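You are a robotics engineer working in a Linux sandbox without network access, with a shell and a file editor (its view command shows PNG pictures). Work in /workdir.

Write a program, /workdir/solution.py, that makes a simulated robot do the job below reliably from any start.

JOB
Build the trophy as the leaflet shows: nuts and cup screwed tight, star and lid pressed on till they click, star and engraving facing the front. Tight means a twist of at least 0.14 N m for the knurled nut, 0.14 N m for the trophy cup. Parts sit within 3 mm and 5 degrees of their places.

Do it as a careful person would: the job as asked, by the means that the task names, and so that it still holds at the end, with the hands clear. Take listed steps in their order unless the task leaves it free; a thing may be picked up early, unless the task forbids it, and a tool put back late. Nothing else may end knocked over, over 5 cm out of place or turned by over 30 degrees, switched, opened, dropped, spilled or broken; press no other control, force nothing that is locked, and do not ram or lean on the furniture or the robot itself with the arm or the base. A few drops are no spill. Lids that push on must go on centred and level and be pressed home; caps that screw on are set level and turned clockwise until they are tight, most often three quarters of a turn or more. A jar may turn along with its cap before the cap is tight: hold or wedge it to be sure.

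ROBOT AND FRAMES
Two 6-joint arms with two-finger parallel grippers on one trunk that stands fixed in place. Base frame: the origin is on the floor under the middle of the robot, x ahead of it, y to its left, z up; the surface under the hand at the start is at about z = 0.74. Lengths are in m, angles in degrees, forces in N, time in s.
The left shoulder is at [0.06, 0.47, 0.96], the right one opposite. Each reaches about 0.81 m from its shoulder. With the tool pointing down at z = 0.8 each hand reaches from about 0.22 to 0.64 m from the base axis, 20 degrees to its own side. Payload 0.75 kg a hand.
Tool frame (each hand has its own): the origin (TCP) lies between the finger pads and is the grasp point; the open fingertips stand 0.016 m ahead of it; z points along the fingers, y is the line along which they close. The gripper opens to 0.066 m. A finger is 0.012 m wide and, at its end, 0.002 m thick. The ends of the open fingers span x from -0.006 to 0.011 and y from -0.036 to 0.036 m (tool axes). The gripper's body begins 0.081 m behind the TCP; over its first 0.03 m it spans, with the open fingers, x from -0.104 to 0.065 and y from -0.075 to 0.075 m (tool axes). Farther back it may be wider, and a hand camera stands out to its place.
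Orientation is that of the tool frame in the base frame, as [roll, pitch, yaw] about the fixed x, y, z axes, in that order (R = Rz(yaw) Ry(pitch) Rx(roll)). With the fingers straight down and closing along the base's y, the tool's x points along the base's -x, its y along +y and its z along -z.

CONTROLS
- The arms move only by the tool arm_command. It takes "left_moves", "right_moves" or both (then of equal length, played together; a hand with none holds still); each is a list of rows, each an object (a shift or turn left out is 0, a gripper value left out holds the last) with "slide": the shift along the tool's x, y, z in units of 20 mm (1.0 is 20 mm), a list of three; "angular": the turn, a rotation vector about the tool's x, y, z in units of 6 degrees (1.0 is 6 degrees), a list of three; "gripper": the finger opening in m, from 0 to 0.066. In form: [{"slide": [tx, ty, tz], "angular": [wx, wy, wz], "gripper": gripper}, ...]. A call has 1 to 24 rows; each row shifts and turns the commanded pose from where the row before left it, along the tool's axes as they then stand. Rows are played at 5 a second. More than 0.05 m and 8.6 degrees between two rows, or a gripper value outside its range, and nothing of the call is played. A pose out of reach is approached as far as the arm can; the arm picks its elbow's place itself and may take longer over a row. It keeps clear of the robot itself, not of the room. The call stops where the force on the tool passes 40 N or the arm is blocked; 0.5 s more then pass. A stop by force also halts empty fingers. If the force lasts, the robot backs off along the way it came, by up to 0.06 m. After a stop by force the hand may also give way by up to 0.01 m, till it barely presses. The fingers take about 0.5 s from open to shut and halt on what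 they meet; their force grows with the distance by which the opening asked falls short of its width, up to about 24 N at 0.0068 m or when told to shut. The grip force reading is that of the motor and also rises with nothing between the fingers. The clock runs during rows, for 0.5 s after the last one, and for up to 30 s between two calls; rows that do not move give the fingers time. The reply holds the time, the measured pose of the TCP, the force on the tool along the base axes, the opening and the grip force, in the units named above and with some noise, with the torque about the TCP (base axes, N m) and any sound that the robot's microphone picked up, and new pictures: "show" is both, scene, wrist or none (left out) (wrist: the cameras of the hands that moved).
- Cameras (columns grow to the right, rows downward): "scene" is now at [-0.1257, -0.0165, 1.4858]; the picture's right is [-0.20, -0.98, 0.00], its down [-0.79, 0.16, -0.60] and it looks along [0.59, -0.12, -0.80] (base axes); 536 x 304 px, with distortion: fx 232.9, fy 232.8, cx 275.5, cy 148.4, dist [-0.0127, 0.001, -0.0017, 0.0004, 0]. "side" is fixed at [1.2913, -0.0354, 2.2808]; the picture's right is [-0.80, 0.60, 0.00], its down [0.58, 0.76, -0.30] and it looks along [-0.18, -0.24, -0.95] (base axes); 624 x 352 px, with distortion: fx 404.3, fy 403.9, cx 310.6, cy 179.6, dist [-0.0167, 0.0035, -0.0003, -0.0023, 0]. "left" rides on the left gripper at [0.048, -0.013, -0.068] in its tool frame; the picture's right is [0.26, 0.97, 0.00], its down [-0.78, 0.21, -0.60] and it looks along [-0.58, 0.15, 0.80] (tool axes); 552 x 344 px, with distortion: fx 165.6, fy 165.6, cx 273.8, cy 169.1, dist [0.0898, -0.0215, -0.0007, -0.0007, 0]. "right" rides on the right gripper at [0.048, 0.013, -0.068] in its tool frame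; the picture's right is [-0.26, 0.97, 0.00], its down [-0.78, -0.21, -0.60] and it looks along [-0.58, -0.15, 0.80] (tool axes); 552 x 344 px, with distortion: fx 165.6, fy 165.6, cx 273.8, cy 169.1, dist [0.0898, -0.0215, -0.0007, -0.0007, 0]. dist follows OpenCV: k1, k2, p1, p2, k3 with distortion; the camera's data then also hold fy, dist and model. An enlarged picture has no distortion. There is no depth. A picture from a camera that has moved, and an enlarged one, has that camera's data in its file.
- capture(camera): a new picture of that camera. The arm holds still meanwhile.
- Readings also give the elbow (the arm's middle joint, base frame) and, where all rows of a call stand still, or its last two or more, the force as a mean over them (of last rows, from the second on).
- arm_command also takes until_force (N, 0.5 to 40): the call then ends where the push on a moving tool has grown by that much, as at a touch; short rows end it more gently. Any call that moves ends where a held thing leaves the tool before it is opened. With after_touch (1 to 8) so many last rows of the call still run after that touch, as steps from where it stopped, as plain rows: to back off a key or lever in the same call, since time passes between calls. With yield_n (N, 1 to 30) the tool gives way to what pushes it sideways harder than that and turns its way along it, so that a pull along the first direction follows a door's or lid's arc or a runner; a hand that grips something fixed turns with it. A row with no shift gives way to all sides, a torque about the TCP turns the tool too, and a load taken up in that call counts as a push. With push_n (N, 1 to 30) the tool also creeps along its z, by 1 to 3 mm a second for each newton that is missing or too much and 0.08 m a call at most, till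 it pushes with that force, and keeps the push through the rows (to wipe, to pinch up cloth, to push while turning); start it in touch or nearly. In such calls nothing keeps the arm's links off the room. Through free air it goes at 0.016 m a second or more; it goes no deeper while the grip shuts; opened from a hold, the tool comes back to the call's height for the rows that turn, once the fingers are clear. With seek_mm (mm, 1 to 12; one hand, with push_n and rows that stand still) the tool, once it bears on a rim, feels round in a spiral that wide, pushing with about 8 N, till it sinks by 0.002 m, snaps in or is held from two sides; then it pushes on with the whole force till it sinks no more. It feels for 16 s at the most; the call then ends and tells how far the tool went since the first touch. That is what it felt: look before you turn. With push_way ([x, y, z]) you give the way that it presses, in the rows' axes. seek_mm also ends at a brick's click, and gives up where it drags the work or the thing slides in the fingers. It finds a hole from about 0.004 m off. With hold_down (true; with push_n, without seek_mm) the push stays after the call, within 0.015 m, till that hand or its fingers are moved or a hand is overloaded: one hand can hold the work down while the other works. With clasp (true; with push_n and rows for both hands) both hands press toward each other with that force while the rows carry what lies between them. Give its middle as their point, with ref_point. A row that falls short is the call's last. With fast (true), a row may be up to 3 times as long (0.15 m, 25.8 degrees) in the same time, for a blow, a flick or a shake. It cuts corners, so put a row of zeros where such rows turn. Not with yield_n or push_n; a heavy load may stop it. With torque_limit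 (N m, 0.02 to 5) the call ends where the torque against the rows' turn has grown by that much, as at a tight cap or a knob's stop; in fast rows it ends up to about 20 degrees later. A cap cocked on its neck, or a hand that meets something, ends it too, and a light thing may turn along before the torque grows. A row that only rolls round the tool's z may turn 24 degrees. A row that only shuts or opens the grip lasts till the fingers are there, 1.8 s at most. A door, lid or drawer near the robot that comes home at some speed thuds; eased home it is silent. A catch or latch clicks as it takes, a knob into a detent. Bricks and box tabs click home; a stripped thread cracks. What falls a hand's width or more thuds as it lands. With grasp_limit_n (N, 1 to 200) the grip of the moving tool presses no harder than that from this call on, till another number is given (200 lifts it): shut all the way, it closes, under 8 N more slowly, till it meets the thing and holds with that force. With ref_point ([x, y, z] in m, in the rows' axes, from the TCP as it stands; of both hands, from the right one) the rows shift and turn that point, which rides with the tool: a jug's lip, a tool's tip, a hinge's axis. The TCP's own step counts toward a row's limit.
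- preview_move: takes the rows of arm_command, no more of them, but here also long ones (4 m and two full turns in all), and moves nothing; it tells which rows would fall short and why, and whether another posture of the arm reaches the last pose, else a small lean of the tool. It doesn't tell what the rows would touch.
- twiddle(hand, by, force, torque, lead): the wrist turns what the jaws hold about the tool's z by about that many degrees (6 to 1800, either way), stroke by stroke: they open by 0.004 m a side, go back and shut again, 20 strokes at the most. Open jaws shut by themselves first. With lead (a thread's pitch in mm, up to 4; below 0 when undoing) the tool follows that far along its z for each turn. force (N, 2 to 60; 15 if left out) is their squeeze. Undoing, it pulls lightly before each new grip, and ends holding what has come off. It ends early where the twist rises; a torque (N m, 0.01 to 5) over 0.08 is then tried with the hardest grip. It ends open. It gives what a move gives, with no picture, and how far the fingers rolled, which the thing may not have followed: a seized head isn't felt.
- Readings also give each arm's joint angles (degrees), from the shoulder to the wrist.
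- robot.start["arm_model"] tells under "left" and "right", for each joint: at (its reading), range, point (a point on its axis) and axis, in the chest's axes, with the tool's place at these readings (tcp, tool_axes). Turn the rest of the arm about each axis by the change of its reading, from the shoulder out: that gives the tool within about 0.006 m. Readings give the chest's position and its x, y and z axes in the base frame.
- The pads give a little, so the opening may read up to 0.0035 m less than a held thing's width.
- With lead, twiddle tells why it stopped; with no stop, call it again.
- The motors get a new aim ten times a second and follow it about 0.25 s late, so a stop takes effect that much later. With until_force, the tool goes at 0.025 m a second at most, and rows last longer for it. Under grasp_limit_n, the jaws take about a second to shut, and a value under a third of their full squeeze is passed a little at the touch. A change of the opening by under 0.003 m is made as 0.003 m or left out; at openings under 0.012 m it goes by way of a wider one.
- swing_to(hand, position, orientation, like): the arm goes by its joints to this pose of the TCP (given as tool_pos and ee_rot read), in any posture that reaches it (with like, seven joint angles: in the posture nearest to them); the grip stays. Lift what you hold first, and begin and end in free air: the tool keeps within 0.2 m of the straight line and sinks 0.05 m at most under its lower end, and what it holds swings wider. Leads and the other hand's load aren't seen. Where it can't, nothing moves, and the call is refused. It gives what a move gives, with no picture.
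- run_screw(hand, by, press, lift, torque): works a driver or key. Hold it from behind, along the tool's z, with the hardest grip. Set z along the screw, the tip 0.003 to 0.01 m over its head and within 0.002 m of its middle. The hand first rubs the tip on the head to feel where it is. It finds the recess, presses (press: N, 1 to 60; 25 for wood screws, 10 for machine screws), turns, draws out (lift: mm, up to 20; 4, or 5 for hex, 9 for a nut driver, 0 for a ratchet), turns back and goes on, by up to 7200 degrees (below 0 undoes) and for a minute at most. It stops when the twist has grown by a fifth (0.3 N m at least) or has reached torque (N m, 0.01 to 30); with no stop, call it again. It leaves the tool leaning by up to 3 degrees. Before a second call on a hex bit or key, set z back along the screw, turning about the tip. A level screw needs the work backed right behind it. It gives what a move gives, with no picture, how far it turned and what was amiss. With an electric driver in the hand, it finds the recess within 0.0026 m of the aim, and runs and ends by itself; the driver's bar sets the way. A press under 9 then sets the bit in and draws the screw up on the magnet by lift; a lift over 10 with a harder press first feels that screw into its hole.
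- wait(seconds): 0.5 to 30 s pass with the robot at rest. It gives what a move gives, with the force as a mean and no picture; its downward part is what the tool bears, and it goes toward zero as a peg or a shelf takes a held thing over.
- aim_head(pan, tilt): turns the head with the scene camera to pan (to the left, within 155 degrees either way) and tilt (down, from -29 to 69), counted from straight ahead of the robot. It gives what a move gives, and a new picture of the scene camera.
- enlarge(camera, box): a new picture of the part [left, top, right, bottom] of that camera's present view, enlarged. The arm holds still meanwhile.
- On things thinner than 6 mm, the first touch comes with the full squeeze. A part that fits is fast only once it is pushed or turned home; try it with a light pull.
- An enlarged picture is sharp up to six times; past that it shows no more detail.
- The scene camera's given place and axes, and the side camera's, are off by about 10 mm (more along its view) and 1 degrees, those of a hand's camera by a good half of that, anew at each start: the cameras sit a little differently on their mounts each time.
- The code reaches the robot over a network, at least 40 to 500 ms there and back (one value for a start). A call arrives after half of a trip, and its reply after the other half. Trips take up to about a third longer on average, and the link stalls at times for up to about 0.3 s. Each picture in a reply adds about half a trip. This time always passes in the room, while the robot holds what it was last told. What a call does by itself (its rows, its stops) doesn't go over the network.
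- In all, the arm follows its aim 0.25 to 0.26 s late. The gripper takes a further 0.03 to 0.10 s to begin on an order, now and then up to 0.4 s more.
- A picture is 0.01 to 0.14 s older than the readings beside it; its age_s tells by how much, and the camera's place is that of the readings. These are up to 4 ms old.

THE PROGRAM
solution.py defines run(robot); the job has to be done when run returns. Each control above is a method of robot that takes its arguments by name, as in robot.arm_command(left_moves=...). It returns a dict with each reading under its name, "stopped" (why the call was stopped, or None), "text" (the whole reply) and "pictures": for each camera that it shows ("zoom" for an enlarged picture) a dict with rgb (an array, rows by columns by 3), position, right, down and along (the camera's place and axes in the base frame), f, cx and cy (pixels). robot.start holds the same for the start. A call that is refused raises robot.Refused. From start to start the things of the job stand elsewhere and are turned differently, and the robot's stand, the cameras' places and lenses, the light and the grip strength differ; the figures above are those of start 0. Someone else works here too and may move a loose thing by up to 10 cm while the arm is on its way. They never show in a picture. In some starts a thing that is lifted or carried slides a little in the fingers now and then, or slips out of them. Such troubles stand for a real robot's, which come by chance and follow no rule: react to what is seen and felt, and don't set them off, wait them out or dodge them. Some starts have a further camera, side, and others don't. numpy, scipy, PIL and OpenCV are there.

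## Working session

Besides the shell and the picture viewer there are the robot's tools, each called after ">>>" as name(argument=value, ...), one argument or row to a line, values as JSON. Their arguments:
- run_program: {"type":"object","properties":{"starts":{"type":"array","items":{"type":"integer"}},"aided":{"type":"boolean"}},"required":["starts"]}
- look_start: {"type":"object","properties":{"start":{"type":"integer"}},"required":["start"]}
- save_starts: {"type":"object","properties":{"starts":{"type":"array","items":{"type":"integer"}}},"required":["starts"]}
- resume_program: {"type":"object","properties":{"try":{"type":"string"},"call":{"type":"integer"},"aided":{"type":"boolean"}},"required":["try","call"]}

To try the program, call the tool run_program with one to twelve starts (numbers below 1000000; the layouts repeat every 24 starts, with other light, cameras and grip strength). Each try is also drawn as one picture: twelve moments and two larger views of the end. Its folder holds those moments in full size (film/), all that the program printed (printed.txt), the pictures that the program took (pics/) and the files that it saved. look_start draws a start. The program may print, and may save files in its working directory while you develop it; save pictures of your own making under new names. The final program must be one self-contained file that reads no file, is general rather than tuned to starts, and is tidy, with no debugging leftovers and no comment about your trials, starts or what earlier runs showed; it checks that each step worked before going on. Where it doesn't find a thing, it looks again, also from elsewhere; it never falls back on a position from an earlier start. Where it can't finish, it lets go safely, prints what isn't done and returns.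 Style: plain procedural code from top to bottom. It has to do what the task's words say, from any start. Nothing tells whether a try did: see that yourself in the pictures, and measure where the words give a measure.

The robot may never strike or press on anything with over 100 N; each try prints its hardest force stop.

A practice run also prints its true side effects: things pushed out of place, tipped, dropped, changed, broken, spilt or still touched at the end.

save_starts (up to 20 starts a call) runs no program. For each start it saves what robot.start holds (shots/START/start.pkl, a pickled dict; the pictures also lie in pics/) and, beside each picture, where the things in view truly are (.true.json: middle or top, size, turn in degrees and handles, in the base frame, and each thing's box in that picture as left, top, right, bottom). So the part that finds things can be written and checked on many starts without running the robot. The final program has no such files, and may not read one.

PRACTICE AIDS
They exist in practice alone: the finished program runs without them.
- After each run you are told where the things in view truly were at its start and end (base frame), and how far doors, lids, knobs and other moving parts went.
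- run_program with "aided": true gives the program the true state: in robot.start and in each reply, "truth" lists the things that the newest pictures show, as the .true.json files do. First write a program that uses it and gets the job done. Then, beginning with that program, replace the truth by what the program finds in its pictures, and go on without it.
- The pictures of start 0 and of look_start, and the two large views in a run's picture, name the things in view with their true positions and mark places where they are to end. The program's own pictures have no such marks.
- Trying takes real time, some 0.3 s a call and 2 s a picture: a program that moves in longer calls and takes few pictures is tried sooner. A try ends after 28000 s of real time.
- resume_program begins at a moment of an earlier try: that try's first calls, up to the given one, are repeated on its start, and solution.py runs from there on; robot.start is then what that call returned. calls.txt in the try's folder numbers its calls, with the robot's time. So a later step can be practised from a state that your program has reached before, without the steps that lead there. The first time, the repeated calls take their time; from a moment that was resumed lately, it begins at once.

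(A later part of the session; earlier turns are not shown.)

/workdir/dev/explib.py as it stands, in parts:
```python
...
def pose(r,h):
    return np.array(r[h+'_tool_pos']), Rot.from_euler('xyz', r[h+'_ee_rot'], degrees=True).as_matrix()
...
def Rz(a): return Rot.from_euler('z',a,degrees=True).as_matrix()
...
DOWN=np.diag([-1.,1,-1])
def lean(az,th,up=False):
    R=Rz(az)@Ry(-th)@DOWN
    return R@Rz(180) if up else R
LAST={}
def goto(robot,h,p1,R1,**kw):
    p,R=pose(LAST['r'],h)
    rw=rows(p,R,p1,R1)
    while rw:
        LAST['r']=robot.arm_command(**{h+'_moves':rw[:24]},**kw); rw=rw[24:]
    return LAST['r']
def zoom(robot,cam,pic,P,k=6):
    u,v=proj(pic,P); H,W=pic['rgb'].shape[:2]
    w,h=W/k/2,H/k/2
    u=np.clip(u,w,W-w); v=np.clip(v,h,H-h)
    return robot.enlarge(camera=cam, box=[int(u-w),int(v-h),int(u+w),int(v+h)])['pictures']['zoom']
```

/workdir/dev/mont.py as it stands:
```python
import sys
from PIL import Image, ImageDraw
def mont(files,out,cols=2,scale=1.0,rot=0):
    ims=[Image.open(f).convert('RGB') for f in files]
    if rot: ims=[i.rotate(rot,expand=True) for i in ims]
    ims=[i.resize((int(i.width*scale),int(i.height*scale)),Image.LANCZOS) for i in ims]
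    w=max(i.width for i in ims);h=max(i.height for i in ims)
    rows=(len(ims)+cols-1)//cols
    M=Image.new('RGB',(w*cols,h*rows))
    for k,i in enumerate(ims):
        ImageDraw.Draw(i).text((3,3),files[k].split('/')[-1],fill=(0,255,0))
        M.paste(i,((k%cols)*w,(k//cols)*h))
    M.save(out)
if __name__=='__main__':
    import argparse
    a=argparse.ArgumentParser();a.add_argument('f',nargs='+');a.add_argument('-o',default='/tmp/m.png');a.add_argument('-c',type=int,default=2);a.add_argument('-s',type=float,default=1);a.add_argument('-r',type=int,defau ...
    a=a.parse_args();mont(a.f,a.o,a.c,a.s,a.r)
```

>>> run_program(
  starts=[0],
)

```text
start 0: the program ran to its end; ended at 58 s after 58 calls; force stops 0; side effects: none; picture: runs/004_start0/film.png
truly, at the start (base frame, m): wide column foot middle [0.444, 0.095, 0.758], turned 33.0 degrees; tall column middle [0.547, 0.231, 0.787], turned -118.0 degrees; wide column foot middle [0.429, -0.122, 0.754], turned 104.0 degrees; tall column middle [0.371, -0.241, 0.756], turned -91.0 degrees; upper deck middle [0.69, 0.225, 0.799], turned -90.0 degrees; small riser middle [0.695, -0.158, 0.759], turned 49.0 degrees; short column middle [0.624, -0.409, 0.768], turned -72.0 degrees; flat collar middle [0.498, -0.429, 0.756], turned -110.0 degrees; engraved plate middle [0.595, 0.235, 0.768], turned -90.0 degrees; knurled nut middle [0.5, 0.185, 0.758], turned -90.0 degrees; knurled nut middle [0.5, -0.315, 0.758], turned -90.0 degrees; star ornament middle [0.421, -0.003, 0.749], turned -7.0 degrees; trophy cup middle [0.695, -0.265, 0.785], turned -90.0 degrees; trophy lid middle [0.695, -0.375, 0.771], turned -90.0 degrees; trophy base middle [0.56, -0.065, 0.821], turned -90.0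 degrees
truly, at the end (base frame, m): wide column foot middle [0.444, 0.095, 0.758], turned 33.0 degrees; tall column middle [0.547, 0.231, 0.787], turned -118.0 degrees; wide column foot middle [0.429, -0.122, 0.754], turned 104.0 degrees; tall column middle [0.371, -0.241, 0.756], turned -91.0 degrees; upper deck middle [0.69, 0.225, 0.799], turned -90.0 degrees; small riser middle [0.695, -0.158, 0.759], turned 49.0 degrees; short column middle [0.624, -0.409, 0.768], turned -72.0 degrees; flat collar middle [0.498, -0.429, 0.756], turned -110.0 degrees; engraved plate middle [0.595, 0.235, 0.768], turned -90.0 degrees; knurled nut middle [0.5, 0.185, 0.758], turned -90.0 degrees; knurled nut middle [0.5, -0.315, 0.758], turned -90.0 degrees; star ornament middle [0.421, -0.003, 0.749], turned -7.0 degrees; trophy cup middle [0.695, -0.265, 0.785], turned -90.0 degrees; trophy lid middle [0.695, -0.375, 0.771], turned -90.0 degrees; trophy base middle [0.56, -0.065, 0.821], turned -90.0 degrees
2773, 1.0262] [-179.8, -0.4, -179.8] 9.0
y -1 [0.3757, -0.2773, 1.0262] [-179.8, -0.4, -179.8] 9.8
y -1 [0.3763, -0.2787, 1.0263] [-179.8, -0.4, -179.9] 10.6
y -1 [0.3772, -0.2794, 1.0262] [-179.8, -0.4, -179.9] 11.4
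y 2 [0.3772, -0.2794, 1.0261] [-179.8, -0.4, -179.9] 12.3
y 2 [0.3756, -0.2773, 1.0262] [-179.8, -0.4, -179.8] 13.1
y -2 [0.3756, -0.2772, 1.0263] [-179.8, -0.4, -179.8] 13.9
y -2 [0.3762, -0.2782, 1.0264] [-179.8, -0.4, -179.9] 14.7
y -2 [0.3773, -0.2798, 1.0262] [-179.8, -0.4, -179.9] 15.5
z 1 [0.3774, -0.2801, 1.0261] [-179.8, -0.5, -179.9] 16.4
z 1 [0.3773, -0.2807, 1.0251] [-179.7, -0.5, -179.9] 17.2
z 1 [0.377, -0.281, 1.0237] [-179.7, -0.6, -179.9] 18.0
z -1 [0.377, -0.2811, 1.0236] [-179.7, -0.6, -179.9] 18.8
z -1 [0.3769, -0.2811, 1.0235] [-179.7, -0.6, -179.9] 19.6
z -1 [0.3768, -0.2812, 1.0236] [-179.7, -0.6, -179.9] 20.4
z -1 [0.3764, -0.2816, 1.0238] [-179.6, -0.8, -179.9] 21.2
z 2 [0.3764, -0.2816, 1.024] [-179.6, -0.8, -179.9] 22.0
z 2 [0.377, -0.2812, 1.0238] [-179.7, -0.6, -179.9] 22.9
z -2 [0.377, -0.2812, 1.0237] [-179.7, -0.6, -179.9] 23.7
z -2 [0.3762, -0.2819, 1.0239] [-179.6, -0.8, -179.9] 24.5
z -2 [0.3756, -0.2821, 1.0244] [-179.4, -1.0, -179.9] 25.3
x 1 [0.3755, -0.282, 1.0249] [-179.5, -1.0, -179.9] 26.1
x 1 [0.3755, -0.2819, 1.025] [-179.5, -1.0, -179.9] 26.9
x 1 [0.3755, -0.2818, 1.0251] [-179.5, -1.0, -179.9] 27.8
x -1 [0.3754, -0.2818, 1.0252] [-179.5, -1.0, -179.9] 28.6
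x -1 [0.3754, -0.2818, 1.0253] [-179.5, -1.0, -179.9] 29.4
x -1 [0.3757, -0.2819, 1.0259] [-179.5, -0.9, -179.9] 30.2
x -1 [0.3759, -0.2819, 1.0262] [-179.5, -0.9, -179.9] 31.0
x 2 [0.376, -0.2819, 1.0263] [-179.6, -0.9, -179.9] 31.8
x 2 [0.3759, -0.2818, 1.0264] [-179.6, -0.9, -179.9] 32.6
x -2 [0.3758, -0.2819, 1.0263] [-179.5, -0.9, -179.9] 33.6
x -2 [0.3758, -0.2819, 1.0264] [-179.6, -0.9, -179.9] 34.4
x -2 [0.3776, -0.2817, 1.0288] [-179.8, -0.5, -179.9] 35.2
39.51911187171936
0 [0.3511, -0.152, 1.0494] [-179.9, 0.3, 180.0] [47.6, 14.2, 0.0, 73.4, -0.2, 92.3, 47.6]
60 [0.3497, -0.1488, 1.0498] [-179.9, -0.2, -120.5] [48.0, 14.7, 0.0, 72.6, -0.2, 93.0, -11.5]
120 [0.3498, -0.1478, 1.0498] [180.0, 0.2, -59.8] [48.0, 14.7, 0.0, 72.5, 0.1, 92.7, -72.3]
150 [0.3505, -0.1494, 1.0489] [179.8, 0.1, -29.9] [47.8, 14.7, 0.0, 72.7, 0.0, 92.8, -102.4]
-60 [0.3504, -0.1502, 1.0478] [-179.7, 0.3, 119.8] [47.8, 14.7, 0.0, 73.0, -0.1, 92.7, 108.0]
-120 [0.3495, -0.1494, 1.0466] [-179.7, 0.3, 60.4] [47.8, 14.6, 0.0, 73.2, 0.2, 92.5, 167.4]
72.86525988578796
```

```bash
cd /workdir; head -14 runs/004_start0/printed.txt; python3 dev/mont.py runs/004_start0/pics/*zoom.png -c 2 -s 1.3
```

```text
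zero [0.3764, -0.2802, 1.0253] [-179.6, -0.5, -179.9] 0.8
zero [0.3763, -0.28, 1.0253] [-179.7, -0.6, -179.9] 1.6
zero [0.3763, -0.2801, 1.0253] [-179.7, -0.6, -179.9] 2.4
y 0.5 [0.3763, -0.2801, 1.0253] [-179.7, -0.6, -179.9] 3.3
y 0.5 [0.3764, -0.2801, 1.0253] [-179.7, -0.6, -179.9] 4.1
y 0.5 [0.3764, -0.2801, 1.0253] [-179.7, -0.6, -179.9] 4.9
y 0.5 [0.3764, -0.28, 1.0253] [-179.7, -0.6, -179.9] 5.7
y 1 [0.376, -0.2796, 1.0253] [-179.7, -0.5, -179.8] 6.5
y 1 [0.3757, -0.2786, 1.0256] [-179.7, -0.5, -179.8] 7.3
y 1 [0.3756, -0.2775, 1.026] [-179.8, -0.4, -179.8] 8.2
y -1 [0.3757, -0.2773, 1.0262] [-179.8, -0.4, -179.8] 9.0
y -1 [0.3757, -0.2773, 1.0262] [-179.8, -0.4, -179.8] 9.8
y -1 [0.3763, -0.2787, 1.0263] [-179.8, -0.4, -179.9] 10.6
y -1 [0.3772, -0.2794, 1.0262] [-179.8, -0.4, -179.9] 11.4
```

View /tmp/m.png

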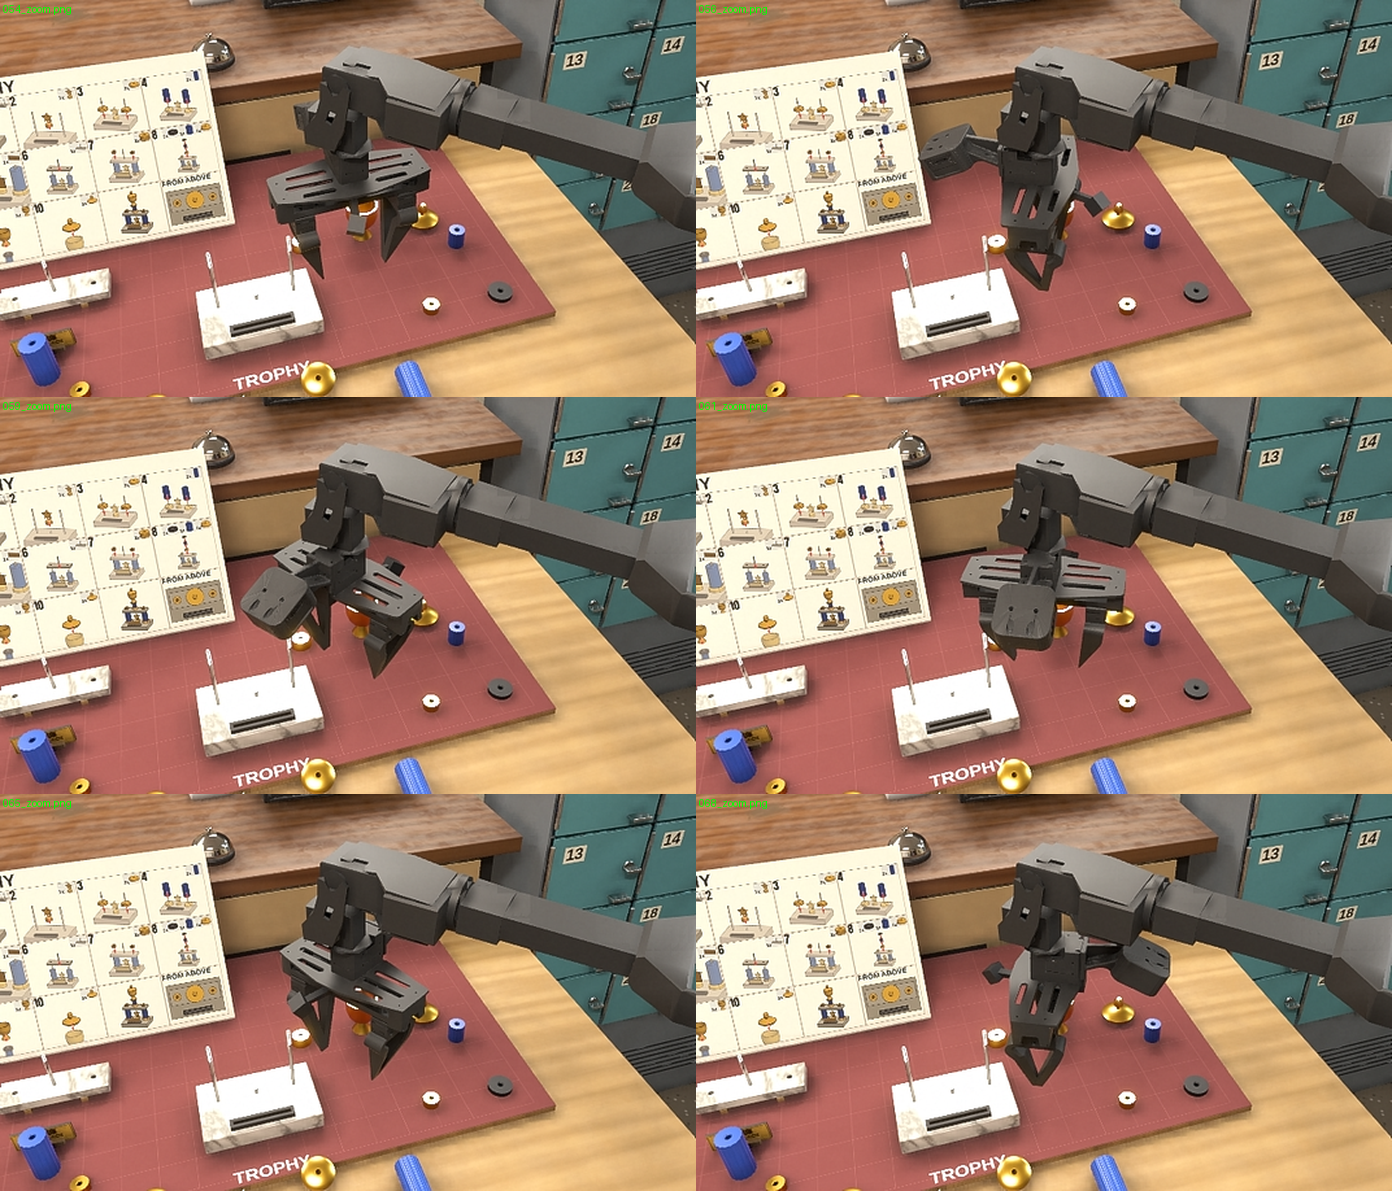

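```bash
cd /workdir; cat > dev/e2.py <<'EOF'
def run(robot):
    LAST['r']=r=robot.start
    log=[]
    def note(tag,r): log.append((tag,{k:v for k,v in r.items() if k!='pictures'}))
    goto(robot,'left',[0.3,0.4,1.05],DOWN)
    def view(h,P,az,th,up,back,k=(2.5,)):
        R=lean(az,th,up); P=np.array(P)
        cam=np.array([0.048,0.013 if h=='right' else -0.013,-0.068])
        al=np.array([-0.58,-0.15 if h=='right' else 0.15,0.80])
        p=P-R@(cam+al*back)
        p0,R0=pose(LAST['r'],h)
        goto(robot,h,[p0[0],p0[1],max(p0[2],0.93)],R0)
        goto(robot,h,[p[0],p[1],max(p[2],0.93)],R)
        r=goto(robot,h,p,R,show='wrist'); note('view',r)
        print(h,P,p,r[h+'_tool_pos'],r[h+'_ee_rot'],r[h+'_joint angles'],r['stopped'])
        for kk in k: zoom(robot,h,r['pictures'][h],P,kk)
    view('right',[0.371,-0.241,0.756],20,25,False,0.15,(3,))
    view('right',[0.429,-0.122,0.754],40,25,False,0.15,(4,))
    view('right',[0.5,-0.315,0.758],20,35,False,0.15,(6,))
    view('right',[0.498,-0.429,0.756],0,35,False,0.15,(4,))
    view('right',[0.624,-0.409,0.768],0,35,False,0.16,(4,))
    view('right',[0.695,-0.375,0.771],0,38,False,0.17,(3.5,))
    view('right',[0.695,-0.265,0.785],10,42,False,0.17,(2.5,))
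    view('right',[0.695,-0.158,0.759],0,33,False,0.17,(5,))
    view('right',[0.56,-0.065,0.80],0,25,False,0.27,(1.8,))
    goto(robot,'right',[0.4,-0.15,1.0],DOWN)
    goto(robot,'right',[0.3,-0.4,1.05],DOWN)
    view('left',[0.421,-0.003,0.749],-70,0,False,0.14,(3,))
    view('left',[0.421,-0.003,0.749],-80,35,False,0.15,(3,))
    view('left',[0.444,0.095,0.758],-40,38,False,0.15,(4,))
    view('left',[0.595,0.235,0.768],-50,30,False,0.17,(2.5,))
    view('left',[0.69,0.225,0.77],-50,30,False,0.22,(2,))
    pickle.dump(log,open('log.pkl','wb'))
EOF
cat dev/explib.py dev/e2.py > solution.py
```

```text
(no output)
```

>>> run_program(
  starts=[0],
  aided=true,
)

```text
start 0: the program ran to its end; ended at 81 s after 59 calls; force stops 1, the hardest at 40 N; side effects: none; picture: runs/005_start0/film.png
truly, at the start (base frame, m): wide column foot middle [0.444, 0.095, 0.758], turned 33.0 degrees; tall column middle [0.547, 0.231, 0.787], turned -118.0 degrees; wide column foot middle [0.429, -0.122, 0.754], turned 104.0 degrees; tall column middle [0.371, -0.241, 0.756], turned -91.0 degrees; upper deck middle [0.69, 0.225, 0.799], turned -90.0 degrees; small riser middle [0.695, -0.158, 0.759], turned 49.0 degrees; short column middle [0.624, -0.409, 0.768], turned -72.0 degrees; flat collar middle [0.498, -0.429, 0.756], turned -110.0 degrees; engraved plate middle [0.595, 0.235, 0.768], turned -90.0 degrees; knurled nut middle [0.5, 0.185, 0.758], turned -90.0 degrees; knurled nut middle [0.5, -0.315, 0.758], turned -90.0 degrees; star ornament middle [0.421, -0.003, 0.749], turned -7.0 degrees; trophy cup middle [0.695, -0.265, 0.785], turned -90.0 degrees; trophy lid middle [0.695, -0.375, 0.771], turned -90.0 degrees; trophy base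 middle [0.56, -0.065, 0.821], turned -90.0 degrees
truly, at the end (base frame, m): wide column foot middle [0.444, 0.095, 0.758], turned 33.0 degrees; tall column middle [0.547, 0.231, 0.787], turned -118.0 degrees; wide column foot middle [0.429, -0.122, 0.754], turned 104.0 degrees; tall column middle [0.371, -0.241, 0.756], turned -91.0 degrees; upper deck middle [0.69, 0.225, 0.799], turned -90.0 degrees; small riser middle [0.695, -0.158, 0.759], turned 49.0 degrees; short column middle [0.624, -0.409, 0.768], turned -71.0 degrees; flat collar middle [0.498, -0.429, 0.756], turned -110.0 degrees; engraved plate middle [0.595, 0.235, 0.768], turned -90.0 degrees; knurled nut middle [0.5, 0.185, 0.758], turned -90.0 degrees; knurled nut middle [0.5, -0.315, 0.758], turned -90.0 degrees; star ornament middle [0.421, -0.003, 0.749], turned -7.0 degrees; trophy cup middle [0.695, -0.265, 0.785], turned -90.0 degrees; trophy lid middle [0.695, -0.375, 0.771], turned -90.0 degrees; trophy leaflet middle [0.882, 0.15, 0.885], turned -90.0 degrees; trophy base middle [0.56, -0.065, 0.821], turned -90.0 degrees
right [ 0.371 -0.241  0.756] [ 0.3139 -0.2517  0.7866] [0.3178, -0.2478, 0.796] [179.2, 26.9, -160.9] [47.6, 11.9, 0.0, 140.9, -76.5, 12.0, 101.9] None
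right [ 0.429 -0.122  0.754] [ 0.379  -0.1516  0.7846] [0.3838, -0.146, 0.7903] [179.9, 25.6, -139.9] [46.1, 25.8, 0.0, 115.4, -10.8, 13.6, 15.8] None
right [ 0.5   -0.315  0.758] [ 0.4387 -0.3272  0.7782] [0.4441, -0.3256, 0.7895] [179.6, 36.4, -160.5] [20.8, 20.5, 0.0, 133.6, 2.0, -10.5, -1.0] None
right [ 0.498 -0.429  0.756] [ 0.4362 -0.4195  0.7762] [0.4395, -0.4212, 0.7871] [179.7, 36.3, 179.0] [10.7, 18.5, 0.0, 139.1, -153.4, 14.8, 163.7] None
right [ 0.624 -0.409  0.768] [ 0.5529 -0.398   0.7915] [0.559, -0.3978, 0.7982] [179.7, 35.6, 179.5] [10.7, 29.4, 0.0, 111.2, -55.2, 7.5, 64.0] None
right [ 0.695 -0.375  0.771] [ 0.6133 -0.3625  0.7934] [0.6204, -0.3608, 0.8021] [179.9, 39.3, -179.8] [14.1, 37.3, 0.0, 96.0, -46.8, 11.9, 56.9] None
right [ 0.695 -0.265  0.785] [ 0.611  -0.2671  0.8017] [0.6211, -0.2625, 0.8287] [178.9, 44.8, -171.2] [23.3, 37.4, 0.0, 92.4, -56.0, 10.9, 65.8] None
right [ 0.695 -0.158  0.759] [ 0.6155 -0.1455  0.7885] [0.6178, -0.1411, 0.8318] [179.1, 33.7, 179.2] [36.2, 51.5, 0.0, 58.4, -27.1, 44.9, 51.9] stopped in row 6 (right hand): the force on the tool passed its limit at 40 N (the readings are from after the stop); the commanded pose is now the measured one
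right [ 0.56  -0.065  0.8  ] [ 0.399  -0.0375  0.8882] [0.3986, -0.0368, 0.9097] [178.6, 26.0, 179.4] [59.7, 32.6, 0.0, 75.2, -25.1, 60.0, 70.3] None
left [ 0.421 -0.003  0.749] [0.4021 0.0255 0.793 ] [0.4035, 0.0226, 0.7988] [179.8, 0.5, 109.9] [52.5, 53.5, 0.0, 54.3, -0.1, 71.7, -17.6] None
left [ 0.421 -0.003  0.749] [0.4009 0.0562 0.7692] [0.403, 0.0505, 0.7877] [179.2, 37.1, 99.3] [43.2, 37.6, 0.0, 98.0, 59.3, 24.4, -88.2] None
left [0.444 0.095 0.758] [0.3898 0.1281 0.775 ] [0.3933, 0.1232, 0.7922] [-179.5, 40.1, 140.8] [48.4, 27.7, 0.0, 119.8, -142.7, 9.0, 150.1] None
left [0.595 0.235 0.768] [0.5354 0.2866 0.8016] [0.5412, 0.2859, 0.8076] [179.6, 30.7, 129.7] [14.4, 31.8, 0.0, 101.1, 40.2, 27.0, -68.9] None
left [0.69  0.225 0.77 ] [0.5957 0.3063 0.8237] [0.6014, 0.3056, 0.8296] [179.4, 30.4, 129.3] [10.5, 37.5, 0.0, 84.7, 31.4, 37.6, -61.8] None
```

```bash
cd /workdir; python3 dev/mont.py $(ls runs/005_start0/pics/*zoom.png) -c 3 -s 1.0 -r 180; ls runs/005_start0/pics/*zoom.png | wc -l
```

```text
14
```

View /tmp/m.png

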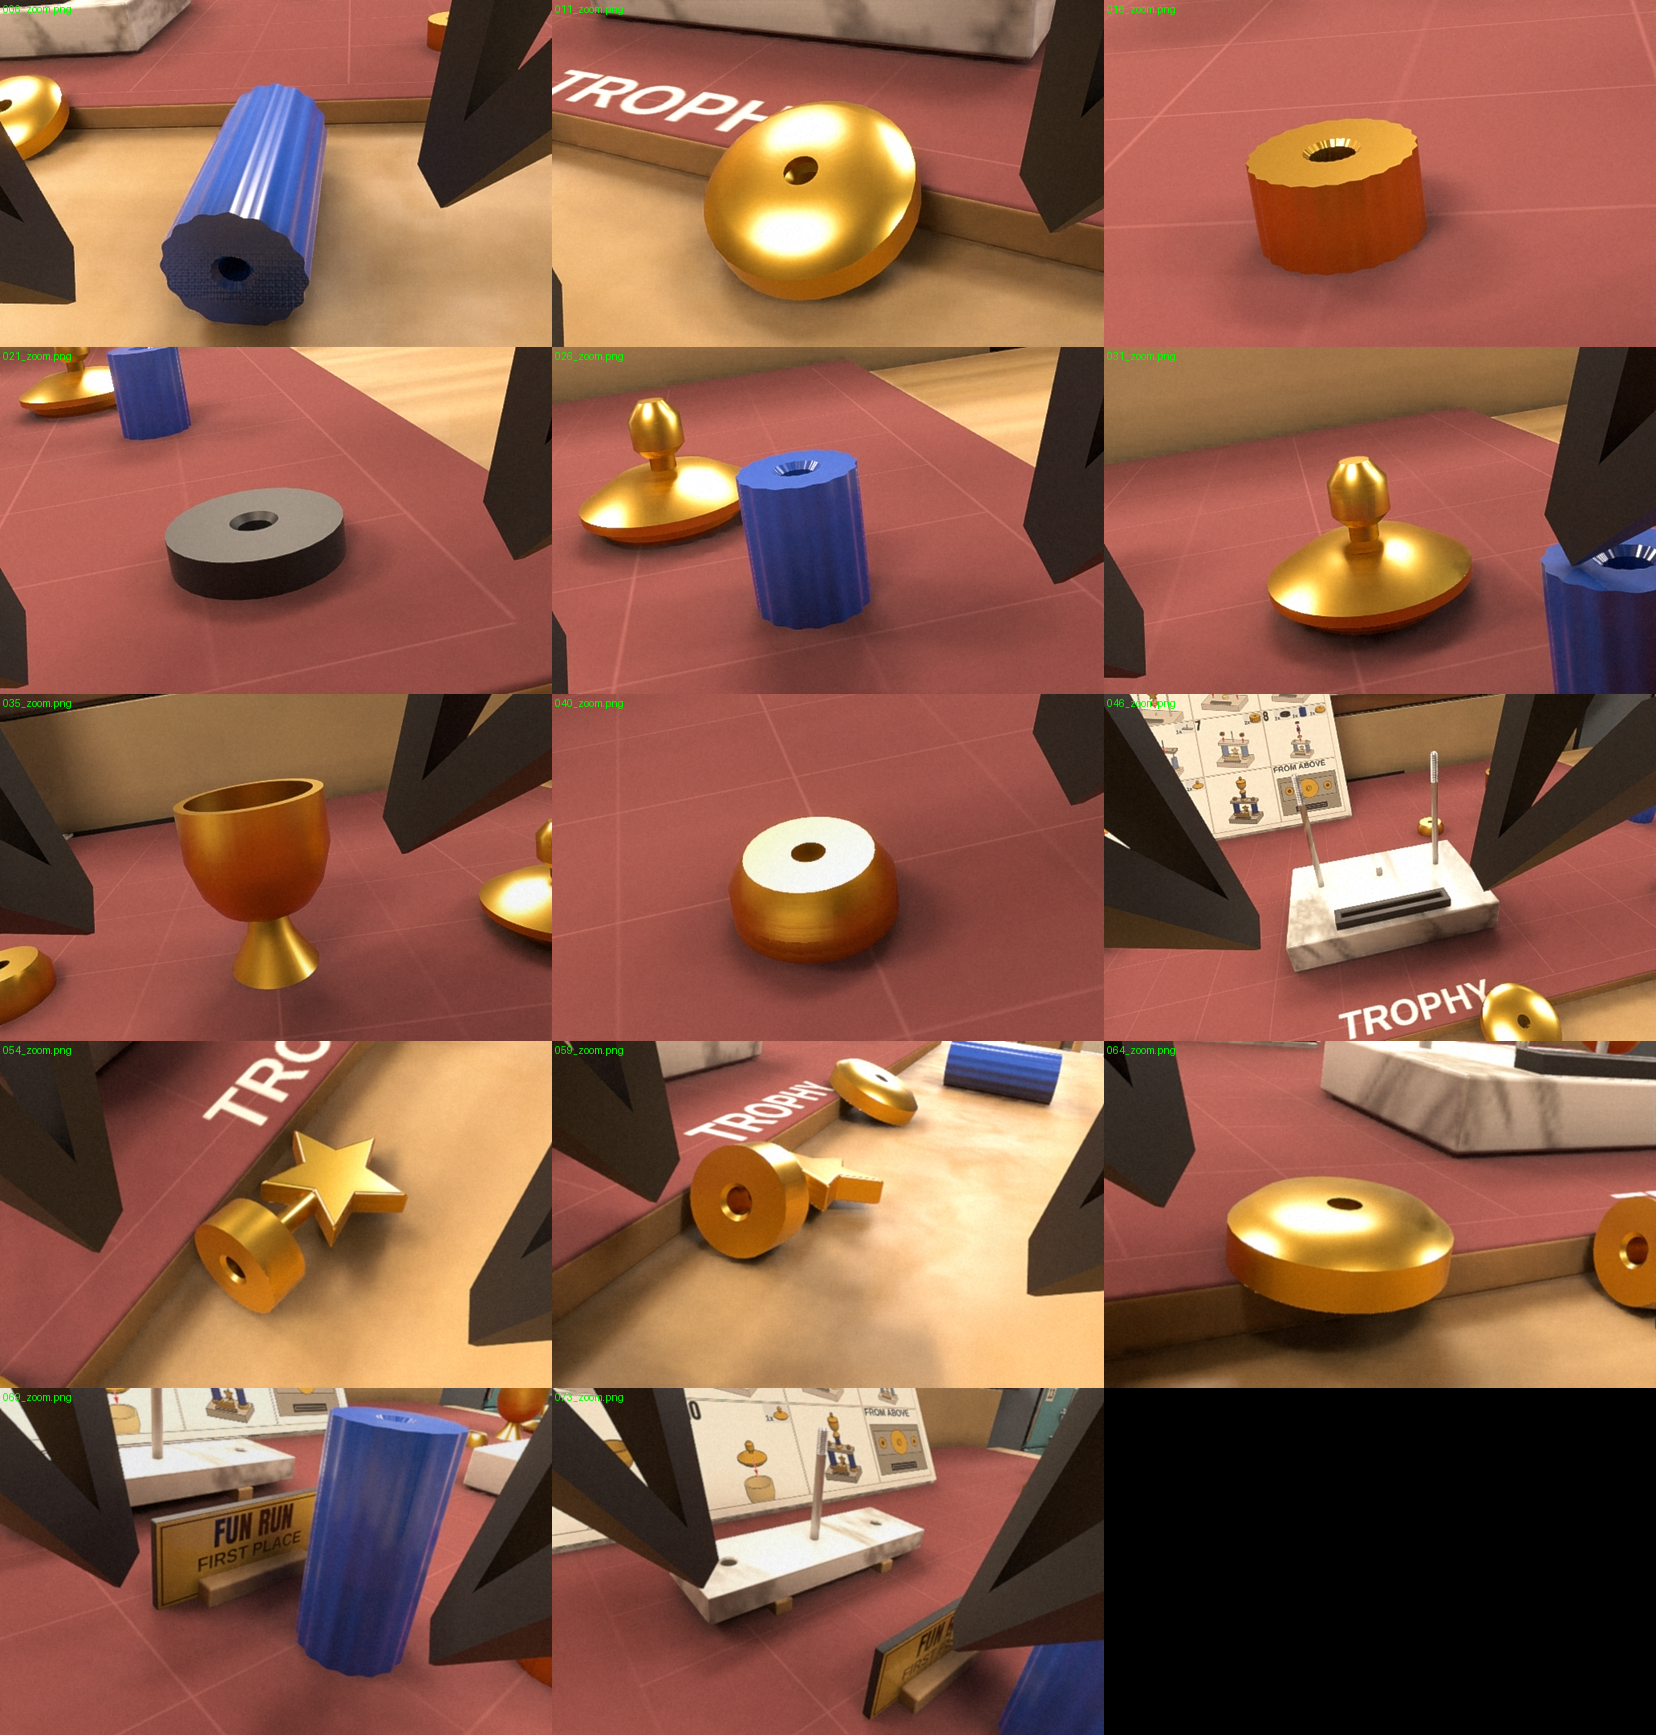

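```bash
cd /workdir; cat > dev/e3.py <<'EOF'
def run(robot):
    LAST['r']=r=robot.start
    log=[]
    def note(tag,r): log.append((tag,{k:v for k,v in r.items() if k!='pictures'}))
    goto(robot,'left',[0.3,0.5,1.05],DOWN)
    P=np.array([0.22,0.03,1.05])
    r=robot.aim_head(pan=-8,tilt=50); pic=r['pictures']['scene']
    v=P+[0,-0.05,0]-pic['position']; v[1]=0; v/=np.linalg.norm(v)
    z=np.array([0,1.,0]); x=v; R0=np.c_[x,np.cross(z,x),z]
    goto(robot,'right',[0.3,-0.1,1.05],lean(80,40))
    goto(robot,'right',P,R0)
    for g in (0.066,0.0):
      for a in ((0,90,0,-90,-170) if g else (-170,-90,0)):
        r=goto(robot,'right',P,R0@Rz(a))
        r=robot.arm_command(right_moves=[{'gripper':g}]*4,show='wrist'); LAST['r']=r
        note('g',r)
        print(a,r['right_tool_pos'],r['right_ee_rot'],r['right_joint angles'],r['right_grip_width'])
        zoom(robot,'scene',pic,P+[0,-0.07,0],3)
    pickle.dump(log,open('log.pkl','wb'))
EOF
cat dev/explib.py dev/e3.py > solution.py
```

```text
(no output)
```

>>> run_program(
  starts=[0],
  aided=true,
)

```text
start 0: the program ran to its end; ended at 42 s after 28 calls; force stops 0; side effects: none; picture: runs/006_start0/film.png
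truly, at the start (base frame, m): wide column foot middle [0.444, 0.095, 0.758], turned 33.0 degrees; tall column middle [0.547, 0.231, 0.787], turned -118.0 degrees; wide column foot middle [0.429, -0.122, 0.754], turned 104.0 degrees; tall column middle [0.371, -0.241, 0.756], turned -91.0 degrees; upper deck middle [0.69, 0.225, 0.799], turned -90.0 degrees; small riser middle [0.695, -0.158, 0.759], turned 49.0 degrees; short column middle [0.624, -0.409, 0.768], turned -72.0 degrees; flat collar middle [0.498, -0.429, 0.756], turned -110.0 degrees; engraved plate middle [0.595, 0.235, 0.768], turned -90.0 degrees; knurled nut middle [0.5, 0.185, 0.758], turned -90.0 degrees; knurled nut middle [0.5, -0.315, 0.758], turned -90.0 degrees; star ornament middle [0.421, -0.003, 0.749], turned -7.0 degrees; trophy cup middle [0.695, -0.265, 0.785], turned -90.0 degrees; trophy lid middle [0.695, -0.375, 0.771], turned -90.0 degrees; trophy base middle [0.56, -0.065, 0.821], turned -90.0 degrees
truly, at the end (base frame, m): wide column foot middle [0.444, 0.095, 0.758], turned 33.0 degrees; tall column middle [0.547, 0.231, 0.787], turned -118.0 degrees; wide column foot middle [0.429, -0.122, 0.754], turned 104.0 degrees; tall column middle [0.371, -0.241, 0.756], turned -91.0 degrees; upper deck middle [0.69, 0.225, 0.799], turned -90.0 degrees; small riser middle [0.695, -0.158, 0.759], turned 49.0 degrees; short column middle [0.624, -0.409, 0.768], turned -72.0 degrees; flat collar middle [0.498, -0.429, 0.756], turned -110.0 degrees; engraved plate middle [0.595, 0.235, 0.768], turned -90.0 degrees; knurled nut middle [0.5, 0.185, 0.758], turned -90.0 degrees; knurled nut middle [0.5, -0.315, 0.758], turned -90.0 degrees; star ornament middle [0.421, -0.003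, 0.749], turned -7.0 degrees; trophy cup middle [0.695, -0.265, 0.785], turned -90.0 degrees; trophy lid middle [0.695, -0.375, 0.771], turned -90.0 degrees; trophy base middle [0.56, -0.065, 0.821], turned -90.0 degrees
0 [0.2347, 0.0092, 1.0505] [-105.3, 58.3, -16.6] [60.0, 4.4, 0.0, 121.6, 132.9, 36.9, -174.0] 0.066
90 [0.2177, 0.0296, 1.0495] [90.2, 39.1, -179.2] [61.9, 10.2, 0.0, 120.3, 139.6, 48.0, -99.6] 0.066
0 [0.2194, 0.0308, 1.0497] [-90.2, 67.1, 0.0] [62.1, 10.3, 0.0, 120.0, 140.5, 47.7, -173.9] 0.066
-90 [0.22, 0.0306, 1.0497] [-91.0, 65.9, -0.2] [61.6, 10.3, 0.0, 119.7, 138.9, 47.6, -173.9] 0.066
-170 [0.2229, 0.0315, 1.0521] [89.6, -60.6, -179.9] [61.8, 10.4, 0.0, 119.7, 140.7, 47.7, -0.4] 0.066
-170 [0.2193, 0.031, 1.0501] [89.8, -62.4, -179.6] [62.0, 10.4, 0.0, 120.0, 140.5, 48.0, 1.3] 0.0
-90 [0.2199, 0.0301, 1.048] [-90.3, -37.9, 0.2] [62.0, 10.4, 0.0, 120.2, 140.7, 47.7, 80.8] 0.0
0 [0.2201, 0.0301, 1.0474] [-90.6, 52.5, -0.6] [62.0, 10.4, 0.0, 120.3, 140.8, 47.5, 171.1] 0.0
```

```bash
cd /workdir; python3 dev/mont.py $(ls runs/006_start0/pics/*zoom.png) -c 2 -s 1.3; ls runs/006_start0 runs/006_start0/pics/*.png
```

```text
runs/006_start0/pics/000_left.png
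runs/006_start0/pics/000_right.png
runs/006_start0/pics/000_scene.png
runs/006_start0/pics/000_side.png
runs/006_start0/pics/002_scene.png
runs/006_start0/pics/007_right.png
runs/006_start0/pics/008_zoom.png
runs/006_start0/pics/011_right.png
runs/006_start0/pics/012_zoom.png
runs/006_start0/pics/014_right.png
runs/006_start0/pics/016_zoom.png
runs/006_start0/pics/018_right.png
runs/006_start0/pics/019_zoom.png
runs/006_start0/pics/022_right.png
runs/006_start0/pics/023_zoom.png
runs/006_start0/pics/025_right.png
runs/006_start0/pics/026_zoom.png
runs/006_start0/pics/029_right.png
runs/006_start0/pics/030_zoom.png
runs/006_start0/pics/032_right.png
runs/006_start0/pics/034_zoom.png

runs/006_start0:
calls.txt
film
film.png
log.pkl
pics
printed.txt
solution.py
```

View /tmp/m.png

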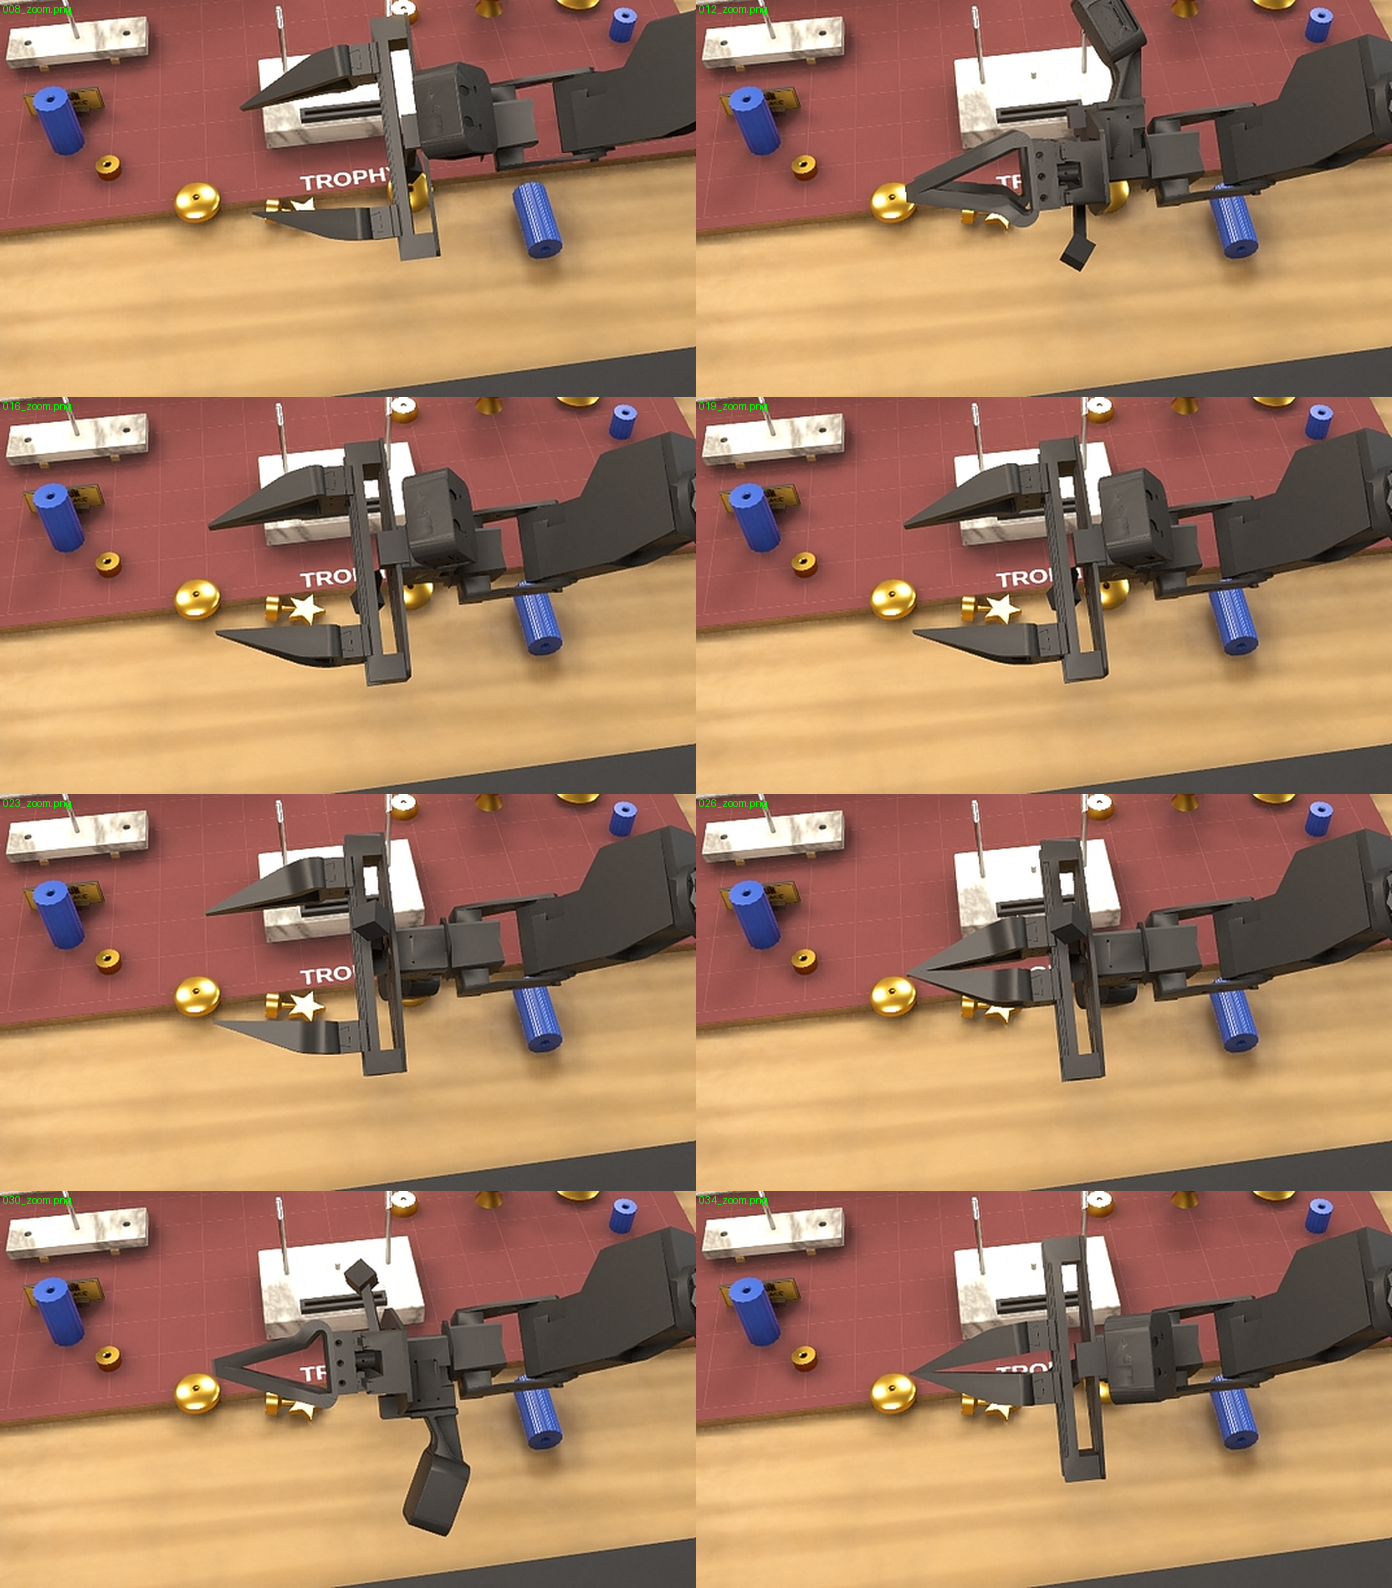

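```bash
cd /workdir; cat > dev/rect.py <<'EOF'
import numpy as np, json, cv2, pickle, glob, sys
exec(open('/workdir/dev/explib.py').read())
def load(f):
    d=json.load(open(f.replace('.png','.json')))
    d={k:(np.array(v) if isinstance(v,list) else v) for k,v in d.items()}
    d['rgb']=cv2.imread(f)[:,:,::-1].copy(); return d
def rectify(pic,O,A,B,ra,rb,ppm=3,step=10):
    a=np.arange(ra[0],ra[1],1/ppm); b=np.arange(rb[0],rb[1],1/ppm)
    P=O+a[None,:,None]*A/1000+b[:,None,None]*B/1000-pic['position']
    z=P@pic['along']; u=pic['cx']+pic['f']*(P@pic['right'])/z; v=pic['cy']+pic['f']*(P@pic['down'])/z
    im=cv2.remap(pic['rgb'],u.astype('f4'),v.astype('f4'),cv2.INTER_CUBIC)
    im=(255*(im/255.)**0.7).astype('u1'); ov=im.copy()
    for x in range(int(np.ceil(ra[0]/step))*step,ra[1],step):
        cv2.line(ov,(int((x-ra[0])*ppm),0),(int((x-ra[0])*ppm),im.shape[0]),(0,255,255) if x%50==0 else (0,120,0),1)
    for x in range(int(np.ceil(rb[0]/step))*step,rb[1],step):
        cv2.line(ov,(0,int((x-rb[0])*ppm)),(im.shape[1],int((x-rb[0])*ppm)),(0,255,255) if x%50==0 else (0,120,0),1)
    im=cv2.addWeighted(im,.65,ov,.35,0)
    for x in range(int(np.ceil(ra[0]/50))*50,ra[1],50): cv2.putText(im,str(x),(int((x-ra[0])*ppm),12),0,.45,(255,255,0),1)
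    for x in range(int(np.ceil(rb[0]/50))*50,rb[1],50): cv2.putText(im,str(x),(0,int((x-rb[0])*ppm)),0,.45,(255,255,0),1)
    return im
if __name__=='__main__':
    log=pickle.load(open('runs/006_start0/log.pkl','rb')); fs=sorted(glob.glob('runs/006_start0/pics/*zoom.png'))
    out=[]
    for i,ax in ((6,0),(1,0),(4,1),(5,1)):
        p,R=pose(log[i][1],'right')
        out.append(rectify(load(fs[i]),p,R[:,2],R[:,ax],(-230,40),(-115,90)))
    cv2.imwrite('/tmp/m.png',np.vstack([np.hstack(out[:2]),np.hstack(out[2:])])[:,:,::-1])
EOF
python3 dev/rect.py
```

```text
(no output)
```

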